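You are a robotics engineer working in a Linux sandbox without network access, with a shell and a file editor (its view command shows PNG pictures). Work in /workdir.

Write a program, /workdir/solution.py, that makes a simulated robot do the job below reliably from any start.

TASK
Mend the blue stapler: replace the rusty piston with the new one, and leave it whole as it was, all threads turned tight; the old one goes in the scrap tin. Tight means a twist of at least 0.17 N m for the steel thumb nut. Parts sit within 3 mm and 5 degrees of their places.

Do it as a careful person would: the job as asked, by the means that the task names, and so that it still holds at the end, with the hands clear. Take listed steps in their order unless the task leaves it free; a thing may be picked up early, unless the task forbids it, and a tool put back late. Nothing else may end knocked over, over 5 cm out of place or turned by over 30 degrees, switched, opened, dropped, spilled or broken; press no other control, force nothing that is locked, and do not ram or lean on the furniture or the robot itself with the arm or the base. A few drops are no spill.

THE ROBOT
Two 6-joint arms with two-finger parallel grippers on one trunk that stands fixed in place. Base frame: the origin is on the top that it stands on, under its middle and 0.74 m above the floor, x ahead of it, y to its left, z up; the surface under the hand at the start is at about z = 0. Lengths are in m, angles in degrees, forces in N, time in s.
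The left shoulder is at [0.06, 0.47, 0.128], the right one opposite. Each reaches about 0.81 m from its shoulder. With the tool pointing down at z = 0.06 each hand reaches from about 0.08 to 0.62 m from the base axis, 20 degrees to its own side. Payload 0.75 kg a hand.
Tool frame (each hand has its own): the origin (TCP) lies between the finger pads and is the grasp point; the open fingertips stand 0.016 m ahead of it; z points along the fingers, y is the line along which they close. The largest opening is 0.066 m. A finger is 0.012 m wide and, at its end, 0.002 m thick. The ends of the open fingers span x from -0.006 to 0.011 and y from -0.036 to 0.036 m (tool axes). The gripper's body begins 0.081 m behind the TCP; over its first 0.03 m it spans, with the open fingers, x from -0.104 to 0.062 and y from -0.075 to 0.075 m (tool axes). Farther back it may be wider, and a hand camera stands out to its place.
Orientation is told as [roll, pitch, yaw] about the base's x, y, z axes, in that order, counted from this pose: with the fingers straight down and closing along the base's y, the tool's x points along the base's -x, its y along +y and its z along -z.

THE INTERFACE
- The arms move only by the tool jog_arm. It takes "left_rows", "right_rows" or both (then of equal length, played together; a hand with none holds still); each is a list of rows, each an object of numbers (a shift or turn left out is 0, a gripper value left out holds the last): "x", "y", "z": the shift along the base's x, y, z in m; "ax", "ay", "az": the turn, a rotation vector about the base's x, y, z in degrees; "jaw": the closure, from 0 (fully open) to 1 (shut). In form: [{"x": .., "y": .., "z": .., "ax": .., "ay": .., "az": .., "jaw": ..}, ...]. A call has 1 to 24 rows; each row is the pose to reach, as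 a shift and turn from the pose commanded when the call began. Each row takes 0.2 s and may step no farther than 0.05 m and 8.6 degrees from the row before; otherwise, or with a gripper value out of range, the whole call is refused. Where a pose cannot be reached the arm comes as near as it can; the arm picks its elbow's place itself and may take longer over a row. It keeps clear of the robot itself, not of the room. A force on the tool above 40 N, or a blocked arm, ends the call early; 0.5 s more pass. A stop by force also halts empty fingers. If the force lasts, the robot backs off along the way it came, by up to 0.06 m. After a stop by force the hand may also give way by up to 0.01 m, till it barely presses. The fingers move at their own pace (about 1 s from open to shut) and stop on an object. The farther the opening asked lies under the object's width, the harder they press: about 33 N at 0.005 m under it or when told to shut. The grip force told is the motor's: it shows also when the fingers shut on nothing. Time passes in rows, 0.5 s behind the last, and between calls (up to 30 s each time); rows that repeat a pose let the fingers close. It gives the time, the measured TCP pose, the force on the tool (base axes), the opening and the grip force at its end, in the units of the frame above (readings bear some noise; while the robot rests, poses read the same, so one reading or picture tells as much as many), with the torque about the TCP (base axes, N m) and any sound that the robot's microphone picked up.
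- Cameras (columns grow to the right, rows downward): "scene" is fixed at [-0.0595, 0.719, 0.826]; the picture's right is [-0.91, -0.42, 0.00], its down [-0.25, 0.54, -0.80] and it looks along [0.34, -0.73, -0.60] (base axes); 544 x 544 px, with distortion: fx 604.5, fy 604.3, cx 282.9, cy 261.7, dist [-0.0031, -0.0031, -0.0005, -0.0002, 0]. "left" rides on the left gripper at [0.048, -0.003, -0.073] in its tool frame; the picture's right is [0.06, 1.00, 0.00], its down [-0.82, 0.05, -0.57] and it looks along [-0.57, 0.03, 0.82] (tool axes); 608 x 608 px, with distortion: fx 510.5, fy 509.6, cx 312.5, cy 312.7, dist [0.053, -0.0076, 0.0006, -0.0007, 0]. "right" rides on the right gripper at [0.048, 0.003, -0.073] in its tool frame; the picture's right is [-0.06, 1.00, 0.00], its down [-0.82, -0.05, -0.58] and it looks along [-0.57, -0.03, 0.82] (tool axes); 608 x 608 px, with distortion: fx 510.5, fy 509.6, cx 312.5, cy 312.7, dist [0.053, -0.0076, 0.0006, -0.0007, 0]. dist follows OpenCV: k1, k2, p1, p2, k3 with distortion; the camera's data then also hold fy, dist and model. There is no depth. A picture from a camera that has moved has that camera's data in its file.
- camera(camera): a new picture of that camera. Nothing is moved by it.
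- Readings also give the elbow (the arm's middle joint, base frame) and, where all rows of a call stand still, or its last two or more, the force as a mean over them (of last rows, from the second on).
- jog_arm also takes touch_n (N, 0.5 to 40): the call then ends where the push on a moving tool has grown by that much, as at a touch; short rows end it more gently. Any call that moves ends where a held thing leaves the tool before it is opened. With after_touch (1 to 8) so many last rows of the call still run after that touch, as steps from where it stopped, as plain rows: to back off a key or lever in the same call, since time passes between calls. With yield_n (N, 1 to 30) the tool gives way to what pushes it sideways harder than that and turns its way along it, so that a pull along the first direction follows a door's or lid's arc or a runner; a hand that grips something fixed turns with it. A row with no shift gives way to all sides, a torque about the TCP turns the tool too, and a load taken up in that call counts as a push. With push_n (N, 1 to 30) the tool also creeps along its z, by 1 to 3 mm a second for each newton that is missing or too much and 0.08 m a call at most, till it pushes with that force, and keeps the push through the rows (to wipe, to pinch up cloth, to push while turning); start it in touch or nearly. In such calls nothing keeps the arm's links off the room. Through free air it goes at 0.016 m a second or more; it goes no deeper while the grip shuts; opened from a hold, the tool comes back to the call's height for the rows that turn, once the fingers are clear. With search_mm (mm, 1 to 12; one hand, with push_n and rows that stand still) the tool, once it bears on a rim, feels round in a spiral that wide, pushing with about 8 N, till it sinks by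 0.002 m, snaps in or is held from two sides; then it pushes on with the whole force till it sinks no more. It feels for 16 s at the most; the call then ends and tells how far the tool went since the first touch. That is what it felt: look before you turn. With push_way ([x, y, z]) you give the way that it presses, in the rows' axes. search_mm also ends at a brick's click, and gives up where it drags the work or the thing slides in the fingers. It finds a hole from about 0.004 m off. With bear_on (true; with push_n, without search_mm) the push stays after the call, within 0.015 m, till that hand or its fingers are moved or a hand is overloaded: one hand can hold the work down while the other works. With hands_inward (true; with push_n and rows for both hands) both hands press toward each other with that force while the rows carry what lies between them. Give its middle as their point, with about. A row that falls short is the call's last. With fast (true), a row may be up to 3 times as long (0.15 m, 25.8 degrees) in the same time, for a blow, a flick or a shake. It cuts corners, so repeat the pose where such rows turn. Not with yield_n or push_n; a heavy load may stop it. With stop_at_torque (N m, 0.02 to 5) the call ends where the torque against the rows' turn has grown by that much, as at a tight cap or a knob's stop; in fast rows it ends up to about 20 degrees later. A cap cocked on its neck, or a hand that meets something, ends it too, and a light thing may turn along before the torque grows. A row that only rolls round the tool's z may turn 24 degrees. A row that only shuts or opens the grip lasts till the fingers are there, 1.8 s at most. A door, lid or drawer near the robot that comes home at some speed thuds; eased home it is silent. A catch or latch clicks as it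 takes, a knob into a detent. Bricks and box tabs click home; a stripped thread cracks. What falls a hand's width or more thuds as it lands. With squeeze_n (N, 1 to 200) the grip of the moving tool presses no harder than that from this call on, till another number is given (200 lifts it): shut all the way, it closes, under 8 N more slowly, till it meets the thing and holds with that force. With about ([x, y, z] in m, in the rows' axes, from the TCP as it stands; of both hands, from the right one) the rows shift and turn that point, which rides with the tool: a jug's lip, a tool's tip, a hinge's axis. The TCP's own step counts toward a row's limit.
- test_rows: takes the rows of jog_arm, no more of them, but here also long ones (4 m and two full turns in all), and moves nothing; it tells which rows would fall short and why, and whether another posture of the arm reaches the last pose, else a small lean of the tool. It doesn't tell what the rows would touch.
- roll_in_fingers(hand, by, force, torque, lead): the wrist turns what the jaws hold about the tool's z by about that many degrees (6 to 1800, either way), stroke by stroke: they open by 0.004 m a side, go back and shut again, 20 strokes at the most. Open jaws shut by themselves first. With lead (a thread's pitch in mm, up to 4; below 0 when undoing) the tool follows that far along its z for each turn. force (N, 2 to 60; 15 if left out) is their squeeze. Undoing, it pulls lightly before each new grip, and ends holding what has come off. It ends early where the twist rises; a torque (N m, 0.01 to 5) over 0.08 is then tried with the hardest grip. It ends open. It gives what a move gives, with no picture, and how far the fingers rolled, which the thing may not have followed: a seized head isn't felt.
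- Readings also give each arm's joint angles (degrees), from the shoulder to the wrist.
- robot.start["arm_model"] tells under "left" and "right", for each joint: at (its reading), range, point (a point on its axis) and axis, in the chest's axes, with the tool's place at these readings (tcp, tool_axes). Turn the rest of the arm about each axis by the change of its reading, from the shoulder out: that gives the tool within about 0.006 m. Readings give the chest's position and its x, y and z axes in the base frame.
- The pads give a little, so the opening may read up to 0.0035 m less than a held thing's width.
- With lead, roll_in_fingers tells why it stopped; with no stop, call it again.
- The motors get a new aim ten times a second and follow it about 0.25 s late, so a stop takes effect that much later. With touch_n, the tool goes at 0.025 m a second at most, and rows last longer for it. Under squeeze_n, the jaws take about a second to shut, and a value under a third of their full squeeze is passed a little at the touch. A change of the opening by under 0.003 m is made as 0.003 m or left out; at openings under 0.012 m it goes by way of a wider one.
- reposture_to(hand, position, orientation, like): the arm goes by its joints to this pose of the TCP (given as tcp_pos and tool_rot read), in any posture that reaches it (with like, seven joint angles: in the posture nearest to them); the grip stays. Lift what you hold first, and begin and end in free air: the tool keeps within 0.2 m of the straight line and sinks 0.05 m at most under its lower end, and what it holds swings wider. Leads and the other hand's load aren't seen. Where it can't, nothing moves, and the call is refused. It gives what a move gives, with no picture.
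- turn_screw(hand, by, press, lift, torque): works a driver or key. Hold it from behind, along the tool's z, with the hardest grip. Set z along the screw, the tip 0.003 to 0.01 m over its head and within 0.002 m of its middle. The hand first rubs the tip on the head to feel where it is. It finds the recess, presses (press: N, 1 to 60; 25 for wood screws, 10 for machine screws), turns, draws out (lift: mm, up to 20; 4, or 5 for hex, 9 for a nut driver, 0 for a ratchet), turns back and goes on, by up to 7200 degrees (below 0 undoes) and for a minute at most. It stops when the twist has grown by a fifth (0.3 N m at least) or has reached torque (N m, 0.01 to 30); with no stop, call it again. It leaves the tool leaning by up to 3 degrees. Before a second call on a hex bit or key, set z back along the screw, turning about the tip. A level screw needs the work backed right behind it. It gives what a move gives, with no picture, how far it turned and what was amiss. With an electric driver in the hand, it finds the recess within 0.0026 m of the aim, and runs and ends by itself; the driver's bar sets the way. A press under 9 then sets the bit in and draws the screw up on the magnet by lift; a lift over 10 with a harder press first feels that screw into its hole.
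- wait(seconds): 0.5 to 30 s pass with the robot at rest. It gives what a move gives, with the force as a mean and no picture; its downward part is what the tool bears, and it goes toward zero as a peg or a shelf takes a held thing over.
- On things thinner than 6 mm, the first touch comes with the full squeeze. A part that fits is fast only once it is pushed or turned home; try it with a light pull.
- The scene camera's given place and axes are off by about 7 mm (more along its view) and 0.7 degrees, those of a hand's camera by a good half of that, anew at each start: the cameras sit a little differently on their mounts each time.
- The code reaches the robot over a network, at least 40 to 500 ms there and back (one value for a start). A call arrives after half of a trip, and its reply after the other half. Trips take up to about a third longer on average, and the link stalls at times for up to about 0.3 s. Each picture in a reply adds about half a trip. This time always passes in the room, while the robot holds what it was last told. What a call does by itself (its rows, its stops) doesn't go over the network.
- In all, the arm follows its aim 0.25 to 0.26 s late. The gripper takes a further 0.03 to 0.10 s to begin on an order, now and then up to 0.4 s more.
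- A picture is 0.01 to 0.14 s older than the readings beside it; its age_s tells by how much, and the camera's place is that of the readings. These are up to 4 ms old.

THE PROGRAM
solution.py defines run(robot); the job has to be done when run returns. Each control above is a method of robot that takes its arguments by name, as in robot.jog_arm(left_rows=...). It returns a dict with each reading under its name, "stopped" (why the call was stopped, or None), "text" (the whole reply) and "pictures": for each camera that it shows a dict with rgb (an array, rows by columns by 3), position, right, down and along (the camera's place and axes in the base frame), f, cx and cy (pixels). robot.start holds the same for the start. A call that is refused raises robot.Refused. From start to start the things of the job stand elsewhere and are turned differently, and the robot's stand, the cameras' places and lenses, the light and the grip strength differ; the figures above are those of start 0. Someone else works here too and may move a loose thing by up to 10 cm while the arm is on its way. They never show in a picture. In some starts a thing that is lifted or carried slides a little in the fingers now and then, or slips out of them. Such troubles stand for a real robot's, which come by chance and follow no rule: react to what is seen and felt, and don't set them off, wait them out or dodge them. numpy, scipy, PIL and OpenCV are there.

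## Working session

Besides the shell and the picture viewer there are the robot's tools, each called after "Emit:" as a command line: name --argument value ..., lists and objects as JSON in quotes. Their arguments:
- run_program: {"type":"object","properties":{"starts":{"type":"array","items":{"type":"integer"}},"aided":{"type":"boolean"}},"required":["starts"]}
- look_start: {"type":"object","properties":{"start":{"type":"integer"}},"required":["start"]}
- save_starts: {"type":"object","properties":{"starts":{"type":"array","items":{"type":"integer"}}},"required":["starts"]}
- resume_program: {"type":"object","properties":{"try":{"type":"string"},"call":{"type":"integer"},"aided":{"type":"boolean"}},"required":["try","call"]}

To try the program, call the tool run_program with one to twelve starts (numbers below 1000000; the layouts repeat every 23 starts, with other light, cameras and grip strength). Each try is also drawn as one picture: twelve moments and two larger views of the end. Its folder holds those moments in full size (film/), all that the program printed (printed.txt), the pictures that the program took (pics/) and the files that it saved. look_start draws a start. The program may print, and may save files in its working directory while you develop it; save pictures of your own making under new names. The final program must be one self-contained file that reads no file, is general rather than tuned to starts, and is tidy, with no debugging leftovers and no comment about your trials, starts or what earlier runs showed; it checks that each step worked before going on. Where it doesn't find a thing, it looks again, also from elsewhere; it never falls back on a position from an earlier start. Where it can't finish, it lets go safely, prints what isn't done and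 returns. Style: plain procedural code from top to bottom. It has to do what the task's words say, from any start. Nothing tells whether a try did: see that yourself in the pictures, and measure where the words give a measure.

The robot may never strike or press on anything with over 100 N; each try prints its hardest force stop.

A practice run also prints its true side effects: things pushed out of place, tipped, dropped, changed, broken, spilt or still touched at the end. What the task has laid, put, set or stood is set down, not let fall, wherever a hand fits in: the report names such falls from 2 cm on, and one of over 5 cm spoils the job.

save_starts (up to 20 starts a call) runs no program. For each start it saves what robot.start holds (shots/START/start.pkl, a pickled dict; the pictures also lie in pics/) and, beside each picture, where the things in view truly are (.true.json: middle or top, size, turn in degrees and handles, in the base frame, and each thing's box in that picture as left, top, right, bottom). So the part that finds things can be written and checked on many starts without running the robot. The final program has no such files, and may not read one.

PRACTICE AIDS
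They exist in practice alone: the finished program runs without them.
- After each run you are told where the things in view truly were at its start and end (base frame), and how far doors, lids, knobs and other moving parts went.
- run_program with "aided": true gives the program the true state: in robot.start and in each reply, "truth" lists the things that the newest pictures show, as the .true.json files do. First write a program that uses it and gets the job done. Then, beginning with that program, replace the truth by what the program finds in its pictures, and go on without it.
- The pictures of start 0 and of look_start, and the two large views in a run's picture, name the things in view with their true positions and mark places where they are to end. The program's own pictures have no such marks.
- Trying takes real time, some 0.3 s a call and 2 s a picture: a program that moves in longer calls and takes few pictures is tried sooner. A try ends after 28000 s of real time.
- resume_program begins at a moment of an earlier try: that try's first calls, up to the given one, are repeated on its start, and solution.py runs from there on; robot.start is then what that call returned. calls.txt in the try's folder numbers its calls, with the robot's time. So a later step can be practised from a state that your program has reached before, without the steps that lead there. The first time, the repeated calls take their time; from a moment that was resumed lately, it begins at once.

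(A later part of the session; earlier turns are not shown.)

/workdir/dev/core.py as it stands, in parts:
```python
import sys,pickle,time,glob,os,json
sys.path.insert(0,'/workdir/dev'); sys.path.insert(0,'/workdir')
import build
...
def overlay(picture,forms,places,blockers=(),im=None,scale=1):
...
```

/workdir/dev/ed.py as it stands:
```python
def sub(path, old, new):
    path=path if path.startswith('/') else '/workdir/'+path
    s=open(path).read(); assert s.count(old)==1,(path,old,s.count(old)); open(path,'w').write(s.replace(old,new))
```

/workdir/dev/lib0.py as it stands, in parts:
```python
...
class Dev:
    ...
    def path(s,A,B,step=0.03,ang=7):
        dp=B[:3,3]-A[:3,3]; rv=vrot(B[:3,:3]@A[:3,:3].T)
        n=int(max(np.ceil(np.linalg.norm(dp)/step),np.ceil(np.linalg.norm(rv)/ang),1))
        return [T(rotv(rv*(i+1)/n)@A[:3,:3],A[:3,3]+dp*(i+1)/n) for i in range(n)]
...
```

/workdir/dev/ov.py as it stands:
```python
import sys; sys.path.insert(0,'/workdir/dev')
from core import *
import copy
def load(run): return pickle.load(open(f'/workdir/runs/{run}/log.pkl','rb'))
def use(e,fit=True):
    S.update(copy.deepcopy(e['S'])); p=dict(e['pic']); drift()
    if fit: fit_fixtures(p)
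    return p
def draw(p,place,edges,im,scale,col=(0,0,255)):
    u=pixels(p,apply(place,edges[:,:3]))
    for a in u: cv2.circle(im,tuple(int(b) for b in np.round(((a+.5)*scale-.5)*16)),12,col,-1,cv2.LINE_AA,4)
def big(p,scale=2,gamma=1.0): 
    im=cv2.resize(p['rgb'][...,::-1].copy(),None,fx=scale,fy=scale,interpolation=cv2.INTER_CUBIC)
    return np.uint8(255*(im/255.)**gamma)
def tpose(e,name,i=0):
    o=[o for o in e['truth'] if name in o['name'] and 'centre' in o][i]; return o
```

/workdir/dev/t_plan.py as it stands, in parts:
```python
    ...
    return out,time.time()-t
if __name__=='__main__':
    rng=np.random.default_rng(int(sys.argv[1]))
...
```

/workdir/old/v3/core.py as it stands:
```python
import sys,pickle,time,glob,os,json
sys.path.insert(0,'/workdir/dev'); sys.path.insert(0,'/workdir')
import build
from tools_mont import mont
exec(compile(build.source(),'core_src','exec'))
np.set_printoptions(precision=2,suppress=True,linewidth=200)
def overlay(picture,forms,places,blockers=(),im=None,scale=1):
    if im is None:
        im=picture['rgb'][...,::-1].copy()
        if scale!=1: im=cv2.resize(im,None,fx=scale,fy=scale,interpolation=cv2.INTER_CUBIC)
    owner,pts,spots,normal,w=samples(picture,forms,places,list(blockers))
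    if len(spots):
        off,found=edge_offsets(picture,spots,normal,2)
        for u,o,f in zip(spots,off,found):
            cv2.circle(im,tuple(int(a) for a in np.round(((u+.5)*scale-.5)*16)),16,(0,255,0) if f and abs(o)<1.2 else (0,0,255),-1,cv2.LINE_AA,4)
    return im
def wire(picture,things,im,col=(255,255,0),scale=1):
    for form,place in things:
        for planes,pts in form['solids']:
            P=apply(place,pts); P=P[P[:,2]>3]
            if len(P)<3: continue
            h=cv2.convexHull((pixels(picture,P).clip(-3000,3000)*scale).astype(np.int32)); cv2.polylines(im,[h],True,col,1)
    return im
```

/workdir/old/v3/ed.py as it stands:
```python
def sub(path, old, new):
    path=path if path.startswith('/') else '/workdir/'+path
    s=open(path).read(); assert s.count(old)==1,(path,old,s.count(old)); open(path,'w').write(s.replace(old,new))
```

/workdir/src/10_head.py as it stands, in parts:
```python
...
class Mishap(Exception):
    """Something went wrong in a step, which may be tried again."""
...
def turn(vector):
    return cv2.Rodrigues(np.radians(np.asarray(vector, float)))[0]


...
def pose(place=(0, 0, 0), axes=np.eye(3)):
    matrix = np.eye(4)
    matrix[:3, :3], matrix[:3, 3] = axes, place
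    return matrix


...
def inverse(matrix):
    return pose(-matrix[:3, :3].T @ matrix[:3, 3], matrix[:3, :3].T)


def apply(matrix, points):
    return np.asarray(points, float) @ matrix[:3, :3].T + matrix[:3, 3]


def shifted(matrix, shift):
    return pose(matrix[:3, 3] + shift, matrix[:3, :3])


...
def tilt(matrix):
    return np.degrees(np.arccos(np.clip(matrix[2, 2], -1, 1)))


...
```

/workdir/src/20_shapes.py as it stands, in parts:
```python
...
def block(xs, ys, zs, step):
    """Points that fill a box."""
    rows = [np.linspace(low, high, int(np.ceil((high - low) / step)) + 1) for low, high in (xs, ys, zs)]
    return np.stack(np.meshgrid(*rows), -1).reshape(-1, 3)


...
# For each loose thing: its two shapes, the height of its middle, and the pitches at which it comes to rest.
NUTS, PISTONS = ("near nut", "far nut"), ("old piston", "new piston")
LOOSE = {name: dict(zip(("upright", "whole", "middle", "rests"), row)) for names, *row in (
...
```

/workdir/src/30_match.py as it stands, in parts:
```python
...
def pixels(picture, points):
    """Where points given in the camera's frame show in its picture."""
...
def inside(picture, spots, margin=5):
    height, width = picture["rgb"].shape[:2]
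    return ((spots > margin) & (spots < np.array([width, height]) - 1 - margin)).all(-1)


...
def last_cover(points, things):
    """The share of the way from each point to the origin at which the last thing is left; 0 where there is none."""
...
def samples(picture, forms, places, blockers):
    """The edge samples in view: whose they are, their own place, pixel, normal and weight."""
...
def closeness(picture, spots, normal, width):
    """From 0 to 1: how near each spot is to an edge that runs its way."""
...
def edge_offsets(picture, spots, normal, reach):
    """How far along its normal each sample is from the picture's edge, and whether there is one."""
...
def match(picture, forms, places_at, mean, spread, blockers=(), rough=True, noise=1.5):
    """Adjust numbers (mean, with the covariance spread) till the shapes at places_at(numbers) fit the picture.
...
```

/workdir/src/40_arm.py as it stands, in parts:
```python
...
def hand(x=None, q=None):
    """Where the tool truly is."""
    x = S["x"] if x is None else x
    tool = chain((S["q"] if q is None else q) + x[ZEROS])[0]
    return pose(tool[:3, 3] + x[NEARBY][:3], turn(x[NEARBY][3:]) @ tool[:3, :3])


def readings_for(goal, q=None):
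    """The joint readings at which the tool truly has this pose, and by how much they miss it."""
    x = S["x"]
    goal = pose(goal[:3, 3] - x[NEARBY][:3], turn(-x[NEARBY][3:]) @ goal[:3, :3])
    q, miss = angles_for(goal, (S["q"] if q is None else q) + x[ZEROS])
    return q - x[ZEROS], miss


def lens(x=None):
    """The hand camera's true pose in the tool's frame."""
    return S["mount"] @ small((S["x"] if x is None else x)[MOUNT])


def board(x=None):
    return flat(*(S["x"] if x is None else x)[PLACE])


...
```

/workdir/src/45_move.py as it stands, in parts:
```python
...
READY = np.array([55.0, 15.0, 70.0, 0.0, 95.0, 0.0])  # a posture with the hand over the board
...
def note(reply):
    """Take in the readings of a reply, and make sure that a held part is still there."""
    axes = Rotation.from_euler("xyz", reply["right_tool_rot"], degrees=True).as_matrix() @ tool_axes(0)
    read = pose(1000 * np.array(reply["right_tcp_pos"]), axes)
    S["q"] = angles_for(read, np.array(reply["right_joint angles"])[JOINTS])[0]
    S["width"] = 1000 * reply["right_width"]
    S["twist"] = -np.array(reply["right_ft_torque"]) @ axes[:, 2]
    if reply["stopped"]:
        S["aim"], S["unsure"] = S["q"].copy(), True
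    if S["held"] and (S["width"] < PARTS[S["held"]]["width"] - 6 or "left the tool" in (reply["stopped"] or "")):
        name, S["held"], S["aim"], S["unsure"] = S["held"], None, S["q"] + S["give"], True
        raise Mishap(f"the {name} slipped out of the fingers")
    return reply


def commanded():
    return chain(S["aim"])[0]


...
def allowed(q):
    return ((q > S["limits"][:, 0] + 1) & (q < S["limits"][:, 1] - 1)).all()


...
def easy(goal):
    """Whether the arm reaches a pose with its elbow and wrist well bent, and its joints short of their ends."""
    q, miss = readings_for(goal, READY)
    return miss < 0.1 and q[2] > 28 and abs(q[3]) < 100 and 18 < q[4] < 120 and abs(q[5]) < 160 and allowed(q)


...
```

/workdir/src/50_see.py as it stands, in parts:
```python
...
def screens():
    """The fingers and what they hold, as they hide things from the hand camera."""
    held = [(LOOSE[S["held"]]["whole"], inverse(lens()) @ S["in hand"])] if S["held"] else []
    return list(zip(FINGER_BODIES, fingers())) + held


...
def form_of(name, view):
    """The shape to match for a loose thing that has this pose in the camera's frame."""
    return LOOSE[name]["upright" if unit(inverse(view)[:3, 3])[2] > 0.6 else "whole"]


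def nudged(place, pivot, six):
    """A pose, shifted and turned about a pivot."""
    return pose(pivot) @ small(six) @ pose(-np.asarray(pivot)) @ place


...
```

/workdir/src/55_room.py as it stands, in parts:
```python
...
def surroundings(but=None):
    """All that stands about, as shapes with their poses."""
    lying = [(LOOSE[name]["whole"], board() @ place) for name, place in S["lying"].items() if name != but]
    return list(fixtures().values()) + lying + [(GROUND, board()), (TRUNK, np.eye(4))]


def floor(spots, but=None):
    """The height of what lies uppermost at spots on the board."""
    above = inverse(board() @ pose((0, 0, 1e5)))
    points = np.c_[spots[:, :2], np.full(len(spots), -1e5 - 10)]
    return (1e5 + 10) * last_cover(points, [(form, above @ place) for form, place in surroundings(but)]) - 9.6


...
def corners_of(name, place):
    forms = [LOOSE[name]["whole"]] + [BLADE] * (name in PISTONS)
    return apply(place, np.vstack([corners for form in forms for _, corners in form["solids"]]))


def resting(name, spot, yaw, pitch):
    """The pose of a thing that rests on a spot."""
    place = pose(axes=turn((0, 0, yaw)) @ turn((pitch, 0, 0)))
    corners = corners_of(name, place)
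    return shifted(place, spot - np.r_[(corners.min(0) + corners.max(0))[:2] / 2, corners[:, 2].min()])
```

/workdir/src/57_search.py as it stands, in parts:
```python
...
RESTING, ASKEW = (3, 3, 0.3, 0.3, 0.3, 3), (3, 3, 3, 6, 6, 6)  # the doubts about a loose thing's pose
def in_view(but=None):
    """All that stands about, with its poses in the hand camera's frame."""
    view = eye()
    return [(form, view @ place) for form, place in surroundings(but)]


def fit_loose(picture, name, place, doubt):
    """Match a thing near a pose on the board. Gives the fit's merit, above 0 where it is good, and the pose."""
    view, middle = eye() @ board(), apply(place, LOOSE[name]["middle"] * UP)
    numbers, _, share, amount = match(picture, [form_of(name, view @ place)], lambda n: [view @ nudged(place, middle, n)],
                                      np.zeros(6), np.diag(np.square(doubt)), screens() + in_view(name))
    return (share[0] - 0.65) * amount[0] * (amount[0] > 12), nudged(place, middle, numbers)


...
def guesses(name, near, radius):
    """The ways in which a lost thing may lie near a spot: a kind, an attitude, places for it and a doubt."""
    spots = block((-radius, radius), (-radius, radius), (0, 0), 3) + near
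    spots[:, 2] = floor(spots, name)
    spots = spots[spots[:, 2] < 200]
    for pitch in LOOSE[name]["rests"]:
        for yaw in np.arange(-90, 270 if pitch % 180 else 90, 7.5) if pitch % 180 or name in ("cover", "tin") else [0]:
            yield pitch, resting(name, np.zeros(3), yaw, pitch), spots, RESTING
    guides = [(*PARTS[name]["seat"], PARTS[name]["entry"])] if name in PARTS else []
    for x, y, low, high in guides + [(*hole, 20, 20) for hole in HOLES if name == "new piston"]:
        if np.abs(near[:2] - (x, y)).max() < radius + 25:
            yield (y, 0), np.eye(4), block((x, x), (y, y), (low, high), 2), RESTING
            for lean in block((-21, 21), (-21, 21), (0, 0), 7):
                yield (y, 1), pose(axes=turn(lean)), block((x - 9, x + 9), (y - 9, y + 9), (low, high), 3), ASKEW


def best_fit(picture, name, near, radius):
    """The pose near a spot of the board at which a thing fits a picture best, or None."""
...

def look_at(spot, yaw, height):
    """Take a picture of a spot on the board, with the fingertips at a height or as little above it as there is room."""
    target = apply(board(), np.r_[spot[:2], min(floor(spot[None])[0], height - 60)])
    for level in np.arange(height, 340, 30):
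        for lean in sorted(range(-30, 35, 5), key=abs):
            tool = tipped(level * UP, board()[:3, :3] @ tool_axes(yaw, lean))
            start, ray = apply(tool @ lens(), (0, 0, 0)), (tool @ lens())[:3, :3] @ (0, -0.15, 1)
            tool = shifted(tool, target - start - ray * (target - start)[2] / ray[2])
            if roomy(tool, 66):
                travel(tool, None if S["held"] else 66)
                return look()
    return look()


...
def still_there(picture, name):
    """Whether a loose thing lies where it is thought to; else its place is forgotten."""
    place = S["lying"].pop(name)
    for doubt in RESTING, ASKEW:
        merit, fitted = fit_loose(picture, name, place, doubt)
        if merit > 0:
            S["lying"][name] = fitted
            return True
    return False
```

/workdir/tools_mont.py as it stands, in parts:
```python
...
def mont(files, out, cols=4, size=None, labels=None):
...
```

```bash
cd /workdir; python3 - <<'EOF'
import sys; sys.path.insert(0,'/workdir/dev')
from ed import sub
sub('src/45_move.py','''    if reply["stopped"]:
        S["aim"], S["unsure"] = S["q"].copy(), True
''','''    short = "out of reach" in reply["text"] or np.linalg.norm((commanded() - read)[:3, 3]) > 35
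    if reply["stopped"] or short:
        S["aim"], S["unsure"] = S["q"].copy(), True
''')
sub('src/45_move.py','''        raise Mishap(f"the {name} slipped out of the fingers")
''','''        raise Mishap(f"the {name} slipped out of the fingers")
    if short and not reply["stopped"]:
        raise Mishap("the arm fell short of its aim")
''')
sub('src/45_move.py','''    """Whether the arm reaches a pose with its elbow and wrist well bent, and its joints short of their ends."""
    q, miss = readings_for(goal, READY)
    return miss < 0.1 and q[2] > 28 and abs(q[3]) < 100 and 18 < q[4] < 120 and abs(q[5]) < 160 and allowed(q)
''','''    """Whether the arm reaches a pose clear of the trunk, with its elbow and wrist well bent."""
    q, miss = readings_for(goal, READY)
    return miss < 0.1 and (q > EASY[0]).all() and (q < EASY[1]).all() and allowed(q)
''')
sub('src/45_move.py','''ROW = (''','''EASY = np.array([[-20, -100, 28, -100, 18, -160], [83, 68, 170, 100, 120, 160]])  # the joint angles to keep within
ROW = (''')
EOF
cat > dev/t_search.py <<'EOF'
from ov import *
import core
KEY={'old piston':'rusty','new piston':'new p','near nut':'nut','far nut':'nut'}
def centre_spot(p):
    cam=inverse(board())@hand()@lens(); ray=cam[:3,:3]@(0,-0.15,1); s=cam[:3,3]
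    return (s+ray*(12-s[2])/ray[2])*(1,1,0), s[2]
def mid(name,place):
    c=corners_of(name,board()@place); return (c.min(0)+c.max(0))/2
def tr(e,name): return [(np.array(o['centre'])*1000,o.get('tilt')) for o in e['truth'] or [] if KEY.get(name,name) in o['name'] and 'centre' in o]
def off(e):
    o=[o for o in e['truth'] if 'service board' in o['name']]
    return apply(board(),(-20,-50,0))[:2]-1000*np.array(o[0]['centre'][:2]) if o else np.array([6,-4.])
def stats(p,name,r):
    v=eye()@board()@r; f=form_of(name,v)
    _,_,spots,normal,w=samples(p,[f],[v],screens()+in_view(name)); full=samples(p,[f],[v],[])[4].sum()
    if not len(w): return 'none'
    o,fd=edge_offsets(p,spots,normal,2)
    return 'share %.2f amt %d vis %.2f close %.2f gap %.1f'%(w@(fd&(abs(o)<1.2))/w.sum(),w.sum(),w.sum()/full,w@closeness(p,spots,normal,1.5)/w.sum(),gap(corners_of(name,board()@r),surroundings(name)))
def test(run,e,name,radius=150,drop=()):
    p=use(e)
    for k in (name,*drop):
        S['lying'].pop(k,None)
        if k in S['on']: S['on'].remove(k)
    t=time.time(); spot,h=centre_spot(p); r=best_fit(p,name,spot,radius)
    T=[(c+np.r_[off(e),0],ti) for c,ti in tr(e,name)]
    inview=[ti for c,ti in T if np.abs(apply(inverse(board()),c)-spot)[:2].max()<radius and c[2]<100]
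    if r is None: res='none' if not inview else 'MISSED %s'%inview
    else:
        d=[(np.linalg.norm(c-mid(name,r)),ti) for c,ti in T]; d=min(d) if d else (999,0)
        res=('FALSE' if d[0]>9 else 'ok' if abs(d[1]-tilt(r))<8 else 'WRONGWAY')+' d%.0f t%.0f/%s at %s '%(d[0],tilt(r),d[1],r[:3,3].round())+stats(p,name,r)
    print(run[:3],e['n'],name,spot[:2].round(),'h%.0f'%h,res,'%.0fs'%(time.time()-t),flush=True)
if __name__=='__main__':
    run=sys.argv[1]; ns=eval(sys.argv[2]); names=sys.argv[3].split(',')
    for e in load(run):
        if e['n'] in ns and e['cam']=='right':
            for name in names: test(run,e,name,int(sys.argv[4]) if len(sys.argv)>4 else 150, [k for k in ('far nut','valve','new piston','old piston')] if run[:3]=='030' else ())
EOF
grep VIEW runs/030_start101/trace.txt | cut -c1-60 | tr '\n' ';'; cd dev; (python3 t_search.py 030_start101 "range(690,761)" "far nut,new piston" > /tmp/a.txt & python3 t_search.py 030_start101 "range(690,761)" "valve,old piston" > /tmp/b.txt; wait); cat /tmp/a.txt /tmp/b.txt | grep -v " none " | sort -k3,4 -s | cut -c5-150
```

```text
#713 t995  VIEW (-120, -120, 0) 90 240;#716 t998  VIEW (-120, -120, 0) 50 240;#719 t1002  VIEW (-100, -20, 0) 90 240;#722 t1005  VIEW (-100, -220, 0) 50 240;#725 t1009  VIEW (-100, 100, 0) 90 240;#728 t1013  VIEW (-100, 100, 0) 50 240;#731 t1016  VIEW (-100, 220, 0) 90 240;#734 t1021  VIEW (60, -290, 0) 90 240;#737 t1025  VIEW (100, -120, 0) 90 240;#740 t1028  VIEW (100, 100, 0) 90 240;#743 t1033  VIEW (-220, -120, 0) 90 240;#747 t1039  VIEW [-158.99  169.46    0.  ] 70 170;#751 t1044  VIEW [-158.99  169.46    0.  ] 30 170;#755 t1050  VIEW [-114.17 -178.19    0.  ] 70 90;#760 t1058  VIEW [-114.17 -178.19    0.  ] 30 90;    look_at(np.array(spot,float),yaw,height); say('VIEW',spo;707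 far nut [-107.    5.] h189 WRONGWAY d1 t0/180 at [-92. -38.  12.] share 1.00 amt 13 vis 0.38 close 0.92 gap 0.0 2s
713 far nut [-122. -108.] h335 ok d1 t180/180 at [-94. -37.  26.] share 0.78 amt 49 vis 1.00 close 0.69 gap -0.0 3s
716 far nut [-122. -115.] h332 ok d1 t180/180 at [-94. -37.  26.] share 0.77 amt 50 vis 1.00 close 0.61 gap -0.1 3s
719 far nut [-103.  -25.] h333 ok d1 t180/180 at [-94. -37.  26.] share 0.78 amt 60 vis 1.00 close 0.70 gap -0.0 4s
722 far nut [ -98. -213.] h333 FALSE d51 t0/180 at [-81. -87.  12.] share 0.71 amt 13 vis 1.00 close 0.42 gap -0.0 2s
725 far nut [-101.   94.] h329 WRONGWAY d1 t0/180 at [-94. -37.  12.] share 0.93 amt 18 vis 1.00 close 0.91 gap -0.0 3s
728 far nut [-106.   98.] h332 ok d1 t180/180 at [-94. -37.  26.] share 0.70 amt 76 vis 1.00 close 0.71 gap -0.0 3s
731 far nut [-101.  218.] h324 FALSE d298 t90/180 at [-154.  250.   24.] share 0.78 amt 34 vis 1.00 close 0.54 gap -0.0 3s
734 far nut [  61. -298.] h334 FALSE d168 t0/0 at [  -1. -183.  118.] share 0.72 amt 16 vis 1.00 close 0.42 gap 0.0 3s
743 far nut [-225. -123.] h333 ok d1 t180/180 at [-94. -37.  26.] share 0.78 amt 48 vis 1.00 close 0.64 gap -0.0 3s
755 far nut [ -13. -139.] h201 ok d1 t180/180 at [-94. -37.  26.] share 0.85 amt 78 vis 1.00 close 0.72 gap 0.0 2s
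760 far nut [ -51. -150.] h163 MISSED [180, 0] 2s
713 new piston [-122. -108.] h335 FALSE d277 t108/107 at [-103.  -62.   44.] share 0.85 amt 37 vis 1.00 close 0.63 gap -0.0 4s
716 new piston [-122. -115.] h332 FALSE d277 t108/107 at [-104.  -62.   44.] share 0.89 amt 33 vis 1.00 close 0.69 gap -0.0 3s
719 new piston [-103.  -25.] h333 FALSE d277 t108/107 at [-104.  -62.   44.] share 0.82 amt 43 vis 1.00 close 0.62 gap -0.0 4s
722 new piston [ -98. -213.] h333 FALSE d278 t108/107 at [-104.  -63.   44.] share 0.82 amt 32 vis 1.00 close 0.64 gap -0.0 4s
725 new piston [-101.   94.] h329 ok d3 t108/107 at [-150.  129.   44.] share 0.76 amt 30 vis 1.00 close 0.50 gap 0.0 3s
728 new piston [-106.   98.] h332 ok d3 t108/107 at [-168.  131.   44.] share 0.81 amt 33 vis 1.00 close 0.59 gap -0.0 3s
731 new piston [-101.  218.] h324 ok d2 t108/107 at [-173.  133.   44.] share 0.74 amt 35 vis 1.00 close 0.53 gap 0.0 3s
740 new piston [96. 93.] h324 FALSE d190 t108/107 at [-49.  46.  52.] share 0.67 amt 16 vis 0.45 close 0.56 gap 0.0 2s
747 new piston [-165.  170.] h263 ok d2 t108/107 at [-170.  132.   44.] share 0.84 amt 43 vis 1.00 close 0.60 gap -0.0 2s
751 new piston [-185.  207.] h297 MISSED [107] 2s
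760 new piston [ -51. -150.] h163 FALSE d357 t108/107 at [ 10. -99.  52.] share 0.78 amt 13 vis 0.18 close 0.61 gap -7.5 1s
707 old piston [-107.    5.] h189 MISSED [11] 2s
713 old piston [-122. -108.] h335 ok d2 t108/108 at [-103.  -62.   44.] share 0.85 amt 37 vis 1.00 close 0.63 gap -0.0 4s
716 old piston [-122. -115.] h332 ok d2 t108/108 at [-104.  -62.   44.] share 0.89 amt 33 vis 1.00 close 0.69 gap -0.0 3s
719 old piston [-103.  -25.] h333 ok d2 t108/108 at [-104.  -62.   44.] share 0.82 amt 43 vis 1.00 close 0.62 gap -0.0 3s
722 old piston [ -98. -213.] h333 ok d2 t108/108 at [-104.  -63.   44.] share 0.82 amt 32 vis 1.00 close 0.64 gap -0.0 2s
725 old piston [-101.   94.] h329 FALSE d277 t108/108 at [-150.  129.   44.] share 0.76 amt 30 vis 1.00 close 0.50 gap 0.0 3s
728 old piston [-106.   98.] h332 FALSE d278 t108/108 at [-168.  131.   44.] share 0.81 amt 33 vis 1.00 close 0.59 gap -0.0 2s
731 old piston [-101.  218.] h324 FALSE d278 t108/108 at [-173.  133.   44.] share 0.74 amt 35 vis 1.00 close 0.53 gap 0.0 3s
740 old piston [96. 93.] h324 FALSE d172 t108/108 at [-49.  46.  52.] share 0.67 amt 16 vis 0.45 close 0.56 gap 0.0 2s
743 old piston [-225. -123.] h333 MISSED [108] 2s
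747 old piston [-165.  170.] h263 FALSE d278 t108/108 at [-170.  132.   44.] share 0.84 amt 43 vis 1.00 close 0.60 gap -0.0 2s
755 old piston [ -13. -139.] h201 MISSED [108] 1s
760 old piston [ -51. -150.] h163 FALSE d118 t108/108 at [ 10. -99.  52.] share 0.78 amt 13 vis 0.18 close 0.61 gap -7.5 1s
702 valve [  3. 114.] h327 FALSE d999 t8/0 at [ -0.   7. 173.] share 0.86 amt 29 vis 0.41 close 0.84 gap 6.2 3s
722 valve [ -98. -213.] h333 ok d2 t0/0 at [-116. -178.   12.] share 1.00 amt 27 vis 1.00 close 0.97 gap -0.0 3s
755 valve [ -13. -139.] h201 FALSE d129 t90/0 at [  11. -169.   79.] share 0.96 amt 37 vis 0.31 close 0.90 gap -6.7 2s
760 valve [ -51. -150.] h163 MISSED [0] 1s
725 valve [-101.   94.] h329 FALSE d999 t90/0 at [-152.  230.   31.] share 0.70 amt 36 vis 1.00 close 0.48 gap -0.0 3s
713 valve [-122. -108.] h335 ok d2 t0/0 at [-116. -178.   12.] share 1.00 amt 34 vis 1.00 close 0.95 gap -0.0 4s
716 valve [-122. -115.] h332 ok d2 t0/0 at [-116. -178.   12.] share 1.00 amt 32 vis 1.00 close 0.96 gap -0.0 4s
743 valve [-225. -123.] h333 ok d2 t0/0 at [-116. -178.   12.] share 1.00 amt 32 vis 1.00 close 0.97 gap 0.0 3s
```

```bash
cd /workdir; python3 - <<'EOF'
s=open('src/57_search.py').read()
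a=s.index('def fit_loose('); b=s.index('def look_at(')
s=s[:a]+'''def fit_loose(picture, name, form, place, doubt):
    """Match a thing near a pose on the board. Gives its pose, the share of its edges that fit and their amount."""
    view, middle = eye() @ board(), apply(place, LOOSE[name]["middle"] * UP)
    numbers, _, share, amount = match(picture, [form], lambda n: [view @ nudged(place, middle, n)],
                                      np.zeros(6), np.diag(np.square(doubt)), screens() + in_view(name))
    return nudged(place, middle, numbers), share[0] * (amount[0] > 12), amount[0]


def credible(picture, name, place):
    """Whether enough of a thing at a pose shows, by edges that run its way and belong to nothing that is known."""
    own = [LOOSE[name]["whole"]], [eye() @ board() @ place]
    _, _, spots, normal, weight = samples(picture, *own, screens() + in_view(name))
    known = np.vstack([samples(picture, *zip(*in_view(name)), screens())[2], (-99, -99)])
    fresh = np.linalg.norm(spots[:, None] - known, axis=2).min(1) > 4
    return weight @ (fresh * closeness(picture, spots, normal, 1.5)) > 0.4 * samples(picture, *own, [])[4].sum()


def guesses(name, near, radius):
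    """The ways in which a lost thing may lie near a spot: a kind, an attitude, places for it and a doubt."""
    spots = block((-radius, radius), (-radius, radius), (0, 0), 3) + near
    spots[:, 2] = floor(spots, name)
    spots = spots[spots[:, 2] < 200]
    for pitch in LOOSE[name]["rests"]:
        for yaw in np.arange(-90, 270 if pitch % 180 else 90, 7.5) if pitch % 180 or name in ("cover", "tin") else [0]:
            yield pitch, resting(name, np.zeros(3), yaw, pitch), spots, RESTING
    guides = [(*PARTS[name]["seat"], PARTS[name]["entry"])] if name in PARTS else []
    for x, y, low, high in guides + [(*hole, 20, 20) for hole in HOLES if name == "new piston"]:
        if np.abs(near[:2] - (x, y)).max() < radius + 25:
            yield (y, 0), np.eye(4), block((x, x), (y, y), (low, high), 2), RESTING
            for lean in block((-21, 21), (-21, 21), (0, 0), 7):
                yield (y, 1), pose(axes=turn(lean)), block((x - 9, x + 9), (y - 9, y + 9), (low, high), 3), ASKEW


def best_fit(picture, name, near, radius):
    """The pose near a spot of the board at which a thing fits a picture best, or None."""
    view, form, found = eye() @ board(), LOOSE[name]["whole"], {}
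    for kind, attitude, places, doubt in guesses(name, near, radius):
        places = places[inside(picture, pixels(picture, apply(view, places + apply(attitude, LOOSE[name]["middle"] * UP))))]
        if len(places):
            typical = view @ shifted(attitude, places[np.linalg.norm(places - places.mean(0), axis=1).argmin()])
            _, points, _, normal, _ = samples(picture, [form], [typical], [])
            some = slice(None, None, len(points) // 50 + 1)
            spots = pixels(picture, apply(view, apply(attitude, points[some]) + places[:, None]))
            score = closeness(picture, spots, normal[some], 3).sum(1) / (len(normal[some]) + 1)
            found.setdefault(kind, []).extend(
                (score[k], shifted(attitude, places[k]), doubt) for k in np.argsort(-score)[:30])
    best = (0, None)
    for options in found.values():
        options.sort(key=lambda option: -option[0])
        for _ in range(5):
            if options:
                _, guess, doubt = options[0]
                options = [option for option in options if np.linalg.norm((option[1] - guess)[:3, 3]) > 8]
                place, share, amount = fit_loose(picture, name, form, guess, doubt)
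                if share > 0.62 and (share - 0.5) * amount > best[0] and credible(picture, name, place):
                    best = ((share - 0.5) * amount, place)
    return best[1]


'''+s[b:]
s=s.replace('''        merit, fitted = fit_loose(picture, name, place, doubt)
        if merit > 0:
''','''        fitted, share, _ = fit_loose(picture, name, form_of(name, eye() @ board() @ place), place, doubt)
        if share > 0.62:
''')
open('src/57_search.py','w').write(s)
s=open('dev/t_search.py').read()
s=s.replace("f=form_of(name,v)","f=LOOSE[name]['whole']")
open('dev/t_search.py','w').write(s)
EOF
cd dev; (python3 t_search.py 030_start101 "range(590,761)" "far nut,new piston" > /tmp/a.txt & (python3 t_search.py 030_start101 "range(710,761)" "valve,old piston";  python3 t_search.py 028_start101 "(402,405,408,411,414,470,473,476,479,482,487,545,591)" "valve,far nut,cover") > /tmp/b.txt; wait); cat /tmp/a.txt /tmp/b.txt | grep -v " none " | sort -k3,4 -s | cut -c1-150 | awk '/ ok /{n++; c=c" "$(NF-3)} !/ ok /{print} END{print n" ok; close:"c}'
```

```text
028 591 cover [-119. -187.] h136 FALSE d259 t0/0 at [-111. -240.   16.] share 0.69 amt 88 vis 0.92 close 0.64 gap 0.0 1s
028 487 cover [-66. -27.] h75 MISSED [0] 1s
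030 625 far nut [-120.  -79.] h126 MISSED [0, 0] 2s
030 630 far nut [-153.   67.] h125 MISSED [37] 4s
030 652 far nut [-123. -179.] h167 MISSED [180, 0] 3s
030 659 far nut [  45. -165.] h201 MISSED [180] 3s
030 673 far nut [  47. -135.] h223 MISSED [180] 3s
030 686 far nut [ 1. 95.] h296 MISSED [180] 3s
030 689 far nut [ 0. 73.] h248 FALSE d214 t27/180 at [ -5.  30. 192.] share 0.63 amt 131 vis 0.95 close 0.50 gap -2.0 4s
030 707 far nut [-107.    5.] h189 MISSED [180] 3s
030 722 far nut [ -98. -213.] h333 MISSED [0] 4s
030 731 far nut [-101.  218.] h324 FALSE d299 t90/180 at [-170.  256.   24.] share 0.72 amt 31 vis 1.00 close 0.53 gap -0.0 5s
030 760 far nut [ -51. -150.] h163 MISSED [180, 0] 3s
028 402 far nut [-119. -118.] h343 WRONGWAY d6 t180/90 at [-121.  -70.   26.] share 0.63 amt 61 vis 1.00 close 0.43 gap -0.0 5s
028 405 far nut [-120. -120.] h342 MISSED [90, 0] 5s
028 408 far nut [-101.  -22.] h339 MISSED [90, 0] 5s
028 411 far nut [ -99. -220.] h346 WRONGWAY d6 t180/90 at [-120.  -69.   26.] share 0.64 amt 62 vis 1.00 close 0.44 gap -0.0 5s
028 414 far nut [ -62. -121.] h340 MISSED [90, 0] 4s
028 545 far nut [-117.  -92.] h78 MISSED [0, 0] 3s
028 591 far nut [-119. -187.] h136 MISSED [0, 0] 2s
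030 640 new piston [-126. -167.] h111 FALSE d248 t108/0 at [-55. -71.  44.] share 0.63 amt 37 vis 1.00 close 0.43 gap -0.0 1s
030 678 new piston [-128.  175.] h174 MISSED [8] 2s
030 713 new piston [-122. -108.] h335 FALSE d277 t108/107 at [-103.  -62.   44.] share 0.85 amt 37 vis 1.00 close 0.63 gap -0.0 5s
030 716 new piston [-122. -115.] h332 FALSE d277 t108/107 at [-104.  -62.   44.] share 0.89 amt 33 vis 1.00 close 0.69 gap -0.0 4s
030 719 new piston [-103.  -25.] h333 FALSE d277 t108/107 at [-104.  -62.   44.] share 0.82 amt 43 vis 1.00 close 0.62 gap -0.0 4s
030 722 new piston [ -98. -213.] h333 FALSE d278 t108/107 at [-102.  -62.   44.] share 0.81 amt 33 vis 1.00 close 0.62 gap 0.0 4s
030 751 new piston [-185.  207.] h297 MISSED [107] 3s
030 725 old piston [-101.   94.] h329 FALSE d278 t108/108 at [-151.  129.   44.] share 0.77 amt 30 vis 1.00 close 0.55 gap -0.0 4s
030 728 old piston [-106.   98.] h332 FALSE d278 t108/108 at [-174.  133.   44.] share 0.83 amt 33 vis 1.00 close 0.56 gap -0.0 3s
030 731 old piston [-101.  218.] h324 FALSE d278 t108/108 at [-173.  133.   44.] share 0.74 amt 35 vis 1.00 close 0.53 gap 0.0 3s
030 743 old piston [-225. -123.] h333 MISSED [108] 3s
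030 747 old piston [-165.  170.] h263 FALSE d278 t108/108 at [-170.  132.   44.] share 0.84 amt 43 vis 1.00 close 0.60 gap -0.0 3s
030 755 old piston [ -13. -139.] h201 MISSED [108] 2s
030 760 old piston [ -51. -150.] h163 MISSED [108] 2s
030 760 valve [ -51. -150.] h163 MISSED [0] 2s
028 411 valve [ -99. -220.] h346 FALSE d71 t90/90 at [-144. -245.   35.] share 0.75 amt 50 vis 0.99 close 0.63 gap -0.6 4s
030 725 valve [-101.   94.] h329 FALSE d999 t90/0 at [-152.  230.   31.] share 0.70 amt 36 vis 1.00 close 0.48 gap -0.0 5s
028 405 valve [-120. -120.] h342 MISSED [90] 4s
028 487 valve [-66. -27.] h75 MISSED [180] 2s
53 ok; close: 0.92 0.91 0.87 0.89 0.77 0.91 0.87 0.89 0.87 0.71 0.71 0.75 0.71 0.76 0.65 0.64 0.66 0.69 0.60 0.70 0.73 0.71 0.64 0.72 0.64 0.64 0.76 0.70 0.73 0.79 0.73 0.70 0.55 0.56 0.53 0.60 0.63 0.69 0.62 0.62 0.86 0.92 0.67 0.83 0.77 0.84 0.83 0.77 0.78 0.82 0.86 0.88 0.87
```

```bash
cd /workdir; cat > /tmp/v.py <<'EOF'
import sys; sys.path.insert(0,'/workdir/dev')
from t_search import *
ims=[];labs=[]
L={e['n']:e for e in load('028_start101')}
for name,ns in (('far nut',(402,405,408,411,414)),('valve',(402,405,411))):
    for n in ns:
        e=L[n]; p=use(e); pl=S['lying'].pop(name)
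        pl,sh,am=fit_loose(p,name,LOOSE[name]['whole'],pl,RESTING); v=eye()@board()@pl
        print(n,name,stats(p,name,pl),credible(p,name,pl))
        u=pixels(p,apply(v,(0,0,9))).astype(int)*6; r=6*int(510*(24 if 'nut' in name else 32)/v[2,3])
        for im in (big(p,6),overlay(p,[LOOSE[name]['whole']],[v],screens()[:2],scale=6)):
            ims.append(cv2.copyMakeBorder(im,900,900,900,900,0)[u[1]+900-r:u[1]+900+r,u[0]+900-r:u[0]+900+r]); labs.append(str(n))
mont(ims,'/workdir/tmp/m.png',4,380,labs)
EOF
python3 /tmp/v.py
```

```text
402 far nut share 0.67 amt 36 vis 1.00 close 0.49 gap -0.6 True
405 far nut share 0.73 amt 36 vis 1.00 close 0.53 gap -0.5 True
408 far nut share 0.67 amt 42 vis 1.00 close 0.55 gap -0.6 True
411 far nut share 0.73 amt 39 vis 1.00 close 0.60 gap -0.6 True
414 far nut share 0.67 amt 36 vis 1.00 close 0.50 gap -0.6 True
402 valve share 0.95 amt 50 vis 1.00 close 0.78 gap -0.4 True
405 valve share 0.91 amt 50 vis 1.00 close 0.71 gap -0.4 True
411 valve share 0.89 amt 41 vis 1.00 close 0.66 gap -0.4 True
```

View /workdir/tmp/m.png

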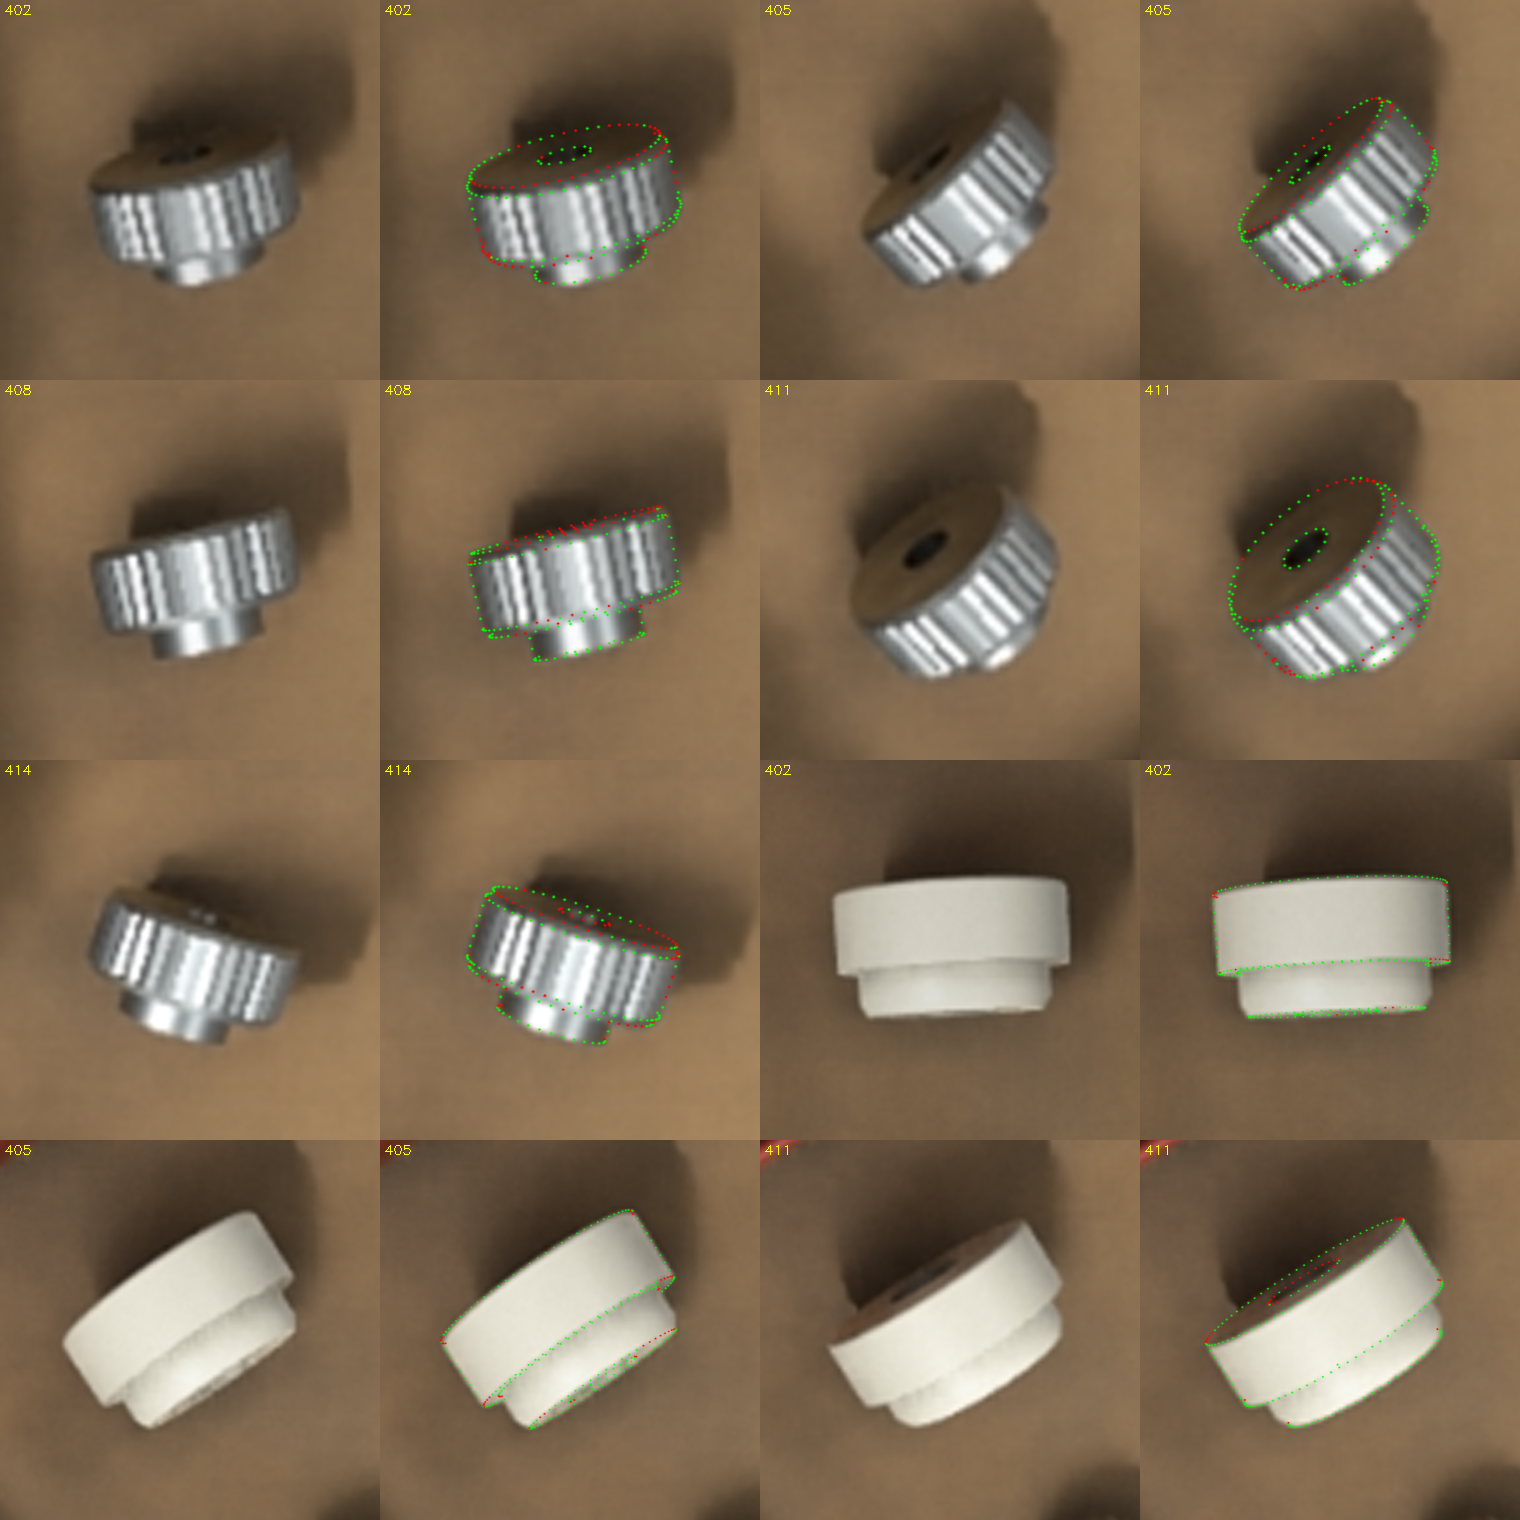

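```bash
cd /workdir; python3 - <<'EOF'
s=open('src/57_search.py').read()
a=s.index('def guesses('); b=s.index('def look_at(')
s=s[:a]+'''def guesses(name, near, radius):
    """The ways in which a lost thing may lie near a spot: an attitude, a patch of places for it and a doubt."""
    half = min(radius, 50)
    for patch in block((half - radius, radius - half), (half - radius, radius - half), (0, 0), 100):
        spots = block((-half, half), (-half, half), (0, 0), 2.5) + patch + near
        spots[:, 2] = floor(spots, name)
        for pitch in LOOSE[name]["rests"]:
            span = 360 if pitch % 180 else 180 if name in ("cover", "tin") else 1
            for yaw in np.arange(0, span, 6) - 90 * (span > 1):
                yield resting(name, np.zeros(3), yaw, pitch), spots[spots[:, 2] < 200], RESTING
    guides = [(*PARTS[name]["seat"], PARTS[name]["entry"])] if name in PARTS else []
    for x, y, low, high in guides + [(*hole, 20, 20) for hole in HOLES if name == "new piston"]:
        if np.abs(near[:2] - (x, y)).max() < radius + 25:
            yield np.eye(4), block((x, x), (y, y), (low, high), 2), RESTING
            for lean in block((-21, 21), (-21, 21), (0, 0), 7):
                yield pose(axes=turn(lean)), block((x - 9, x + 9), (y - 9, y + 9), (low, high), 3), ASKEW


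def best_fit(picture, name, near, radius):
    """The pose near a spot of the board at which a thing fits a picture best, or None."""
    view, form, middle = eye() @ board(), LOOSE[name]["whole"], LOOSE[name]["middle"] * UP
    options, best = [], (0, None)
    for attitude, places, doubt in guesses(name, near, radius):
        places = places[inside(picture, pixels(picture, apply(view, places + apply(attitude, middle))))]
        if len(places):
            _, points, _, normal, _ = samples(picture, [form], [view @ shifted(attitude, places.mean(0))], [])
            some = slice(None, None, len(points) // 50 + 1)
            spots = pixels(picture, apply(view, apply(attitude, points[some]) + places[:, None]))
            score = closeness(picture, spots, normal[some], 2.5).sum(1) / (len(normal[some]) + 3)
            options += [(score[k], shifted(attitude, places[k]), doubt) for k in np.argsort(-score)[:8]]
    options.sort(key=lambda option: -option[0])
    for _ in range(40):
        if options:
            _, guess, doubt = options[0]
            options = [option for option in options if option[2] != doubt or option[1][:3, 2] @ guess[:3, 2] < 0.9
                       or np.linalg.norm(apply(option[1], middle) - apply(guess, middle)) > 8]
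            place, share, amount = fit_loose(picture, name, form, guess, doubt)
            if share > 0.6 and (share - 0.5) * amount > best[0] and credible(picture, name, place):
                best = ((share - 0.5) * amount, place)
    return best[1]


'''+s[b:]
open('src/57_search.py','w').write(s)
s=open('dev/t_search.py').read()
s=s.replace("""    inview=[ti for c,ti in T if np.abs(apply(inverse(board()),c)-spot)[:2].max()<radius and c[2]<100]""",
"""    T=[(c,ti) for c,ti in T if not any(np.linalg.norm(c-mid(k,v))<9 for k,v in S['lying'].items())] or [(np.zeros(3)+999,0)]
    inview=[ti for c,ti in T if np.abs(apply(inverse(board()),c)-spot)[:2].max()<radius and c[2]<100 and inside(p,pixels(p,apply(eye(),c)),25) and last_cover(apply(eye(),[c+(0,0,3)]),screens()+in_view())[0]==0]""")
open('dev/t_search.py','w').write(s)
EOF
cat > /tmp/ts.sh <<'EOF'
cd /workdir/dev; (python3 t_search.py 030_start101 "range(710,761)" "far nut,new piston,valve,old piston" > /tmp/a.txt & (python3 t_search.py 028_start101 "(402,405,408,411,414,470,473,476,479,482)" "valve,far nut,cover,tin"; python3 t_search.py 026_start107 "range(315,350)" "cover,new piston,near nut" ) > /tmp/b.txt; wait); cat /tmp/a.txt /tmp/b.txt | grep -v " none " | sort -k3,4 -s | cut -c1-150 | awk '/ ok /{n++; c=c" "$(NF-3)} !/ ok /{print} END{print n" ok; close:"c}'
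EOF
bash /tmp/ts.sh
```

```text
026 322 cover [-102. -226.] h316 FALSE d270 t0/0 at [-100. -249.   16.] share 0.65 amt 59 vis 1.00 close 0.46 gap -0.7 8s
030 722 far nut [ -98. -213.] h333 FALSE d66 t90/180 at [-92. -96.  24.] share 0.67 amt 32 vis 1.00 close 0.42 gap -0.0 10s
030 731 far nut [-101.  218.] h324 FALSE d298 t90/180 at [-154.  250.   24.] share 0.73 amt 34 vis 1.00 close 0.49 gap -0.0 11s
030 734 far nut [  61. -298.] h334 FALSE d206 t90/180 at [   5. -184.  130.] share 0.64 amt 62 vis 1.00 close 0.43 gap -0.1 10s
030 747 far nut [-165.  170.] h263 FALSE d221 t90/180 at [-143.  178.   25.] share 0.67 amt 44 vis 1.00 close 0.41 gap 0.0 11s
028 402 far nut [-119. -118.] h343 WRONGWAY d6 t180/90 at [-121.  -70.   26.] share 0.63 amt 61 vis 1.00 close 0.43 gap -0.0 11s
026 315 near nut [-117.   97.] h282 FALSE d336 t90/0 at [-154.  213.   25.] share 0.72 amt 40 vis 1.00 close 0.43 gap 0.0 10s
026 332 near nut [-90. 183.] h296 FALSE d1504 t90/0 at [-153.  251.   24.] share 0.71 amt 35 vis 1.00 close 0.54 gap 0.0 10s
026 342 near nut [106. -52.] h305 FALSE d1613 t90/0 at [  31. -107.   63.] share 0.72 amt 54 vis 0.89 close 0.52 gap 0.0 7s
026 347 near nut [  58. -229.] h314 FALSE d1738 t90/0 at [ -56. -218.   49.] share 0.62 amt 64 vis 1.00 close 0.60 gap 2.0 8s
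030 713 new piston [-122. -108.] h335 FALSE d277 t108/107 at [-103.  -62.   44.] share 0.83 amt 37 vis 1.00 close 0.64 gap -0.0 11s
030 716 new piston [-122. -115.] h332 FALSE d277 t108/107 at [-103.  -62.   44.] share 0.88 amt 33 vis 1.00 close 0.69 gap 0.0 8s
030 719 new piston [-103.  -25.] h333 FALSE d277 t108/107 at [-104.  -62.   44.] share 0.83 amt 43 vis 1.00 close 0.62 gap -0.0 10s
030 722 new piston [ -98. -213.] h333 FALSE d278 t108/107 at [-102.  -62.   44.] share 0.80 amt 33 vis 1.00 close 0.63 gap 0.0 9s
026 322 new piston [-102. -226.] h316 FALSE d307 t108/0 at [ -96. -315.   48.] share 0.83 amt 44 vis 1.00 close 0.67 gap -0.0 10s
026 327 new piston [-106.  -68.] h315 FALSE d123 t108/0 at [  22. -103.   82.] share 0.65 amt 58 vis 1.00 close 0.54 gap 0.4 8s
026 347 new piston [  58. -229.] h314 FALSE d182 t108/0 at [ -34. -185.  150.] share 0.64 amt 66 vis 0.94 close 0.47 gap 1.1 6s
030 725 old piston [-101.   94.] h329 FALSE d277 t108/108 at [-147.  130.   44.] share 0.76 amt 29 vis 1.00 close 0.52 gap -0.0 9s
030 728 old piston [-106.   98.] h332 FALSE d279 t108/108 at [-170.  132.   43.] share 0.83 amt 33 vis 1.00 close 0.58 gap -0.1 11s
030 731 old piston [-101.  218.] h324 FALSE d278 t108/108 at [-165.  130.   44.] share 0.71 amt 34 vis 1.00 close 0.50 gap -0.0 10s
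030 747 old piston [-165.  170.] h263 FALSE d278 t108/108 at [-174.  133.   44.] share 0.82 amt 42 vis 1.00 close 0.60 gap -0.0 10s
028 414 tin [ -62. -121.] h340 FALSE d27 t0/0 at [ -75. -265.   12.] share 0.77 amt 54 vis 1.00 close 0.72 gap -0.0 6s
028 482 tin [ -59. -121.] h341 FALSE d28 t0/0 at [ -79. -265.   12.] share 0.73 amt 54 vis 1.00 close 0.69 gap 0.0 6s
028 476 tin [-100.  -22.] h339 FALSE d265 t0/0 at [  4. -73. 132.] share 0.69 amt 37 vis 0.81 close 0.69 gap 15.3 5s
028 473 tin [-118. -122.] h341 FALSE d30 t0/0 at [-119. -266.   12.] share 0.87 amt 55 vis 1.00 close 0.76 gap 0.0 6s
028 402 tin [-119. -118.] h343 FALSE d237 t0/0 at [  -2. -102.  132.] share 0.70 amt 44 vis 0.77 close 0.54 gap 20.4 7s
028 405 tin [-120. -120.] h342 FALSE d30 t0/0 at [-115. -265.   12.] share 0.84 amt 53 vis 1.00 close 0.75 gap 0.0 6s
030 737 valve [ 100. -123.] h333 FALSE d1608 t90/0 at [  13. -103.   69.] share 0.58 amt 35 vis 0.83 close 0.51 gap -1.2 8s
030 760 valve [ -51. -150.] h163 FALSE d166 t90/0 at [  49. -167.   31.] share 0.77 amt 61 vis 0.60 close 0.73 gap -0.0 3s
028 411 valve [ -99. -220.] h346 FALSE d66 t90/90 at [ -75. -215.   35.] share 0.77 amt 52 vis 1.00 close 0.73 gap -0.2 10s
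030 725 valve [-101.   94.] h329 FALSE d1508 t90/0 at [-152.  230.   31.] share 0.71 amt 36 vis 1.00 close 0.48 gap -0.0 9s
030 731 valve [-101.  218.] h324 FALSE d1521 t90/0 at [-152.  205.   31.] share 0.68 amt 42 vis 1.00 close 0.43 gap -0.0 10s
030 747 valve [-165.  170.] h263 FALSE d1551 t90/0 at [-159.  154.   31.] share 0.55 amt 53 vis 1.00 close 0.40 gap -0.0 10s
50 ok; close: 0.92 0.91 0.88 0.88 0.87 0.91 0.91 0.86 0.89 0.86 0.69 0.60 0.70 0.74 0.71 0.64 0.72 0.53 0.55 0.61 0.52 0.64 0.65 0.76 0.70 0.73 0.73 0.78 0.52 0.58 0.50 0.60 0.64 0.69 0.62 0.63 0.91 0.92 0.85 0.92 0.67 0.83 0.77 0.83 0.76 0.71 0.82 0.86 0.88 0.86
```

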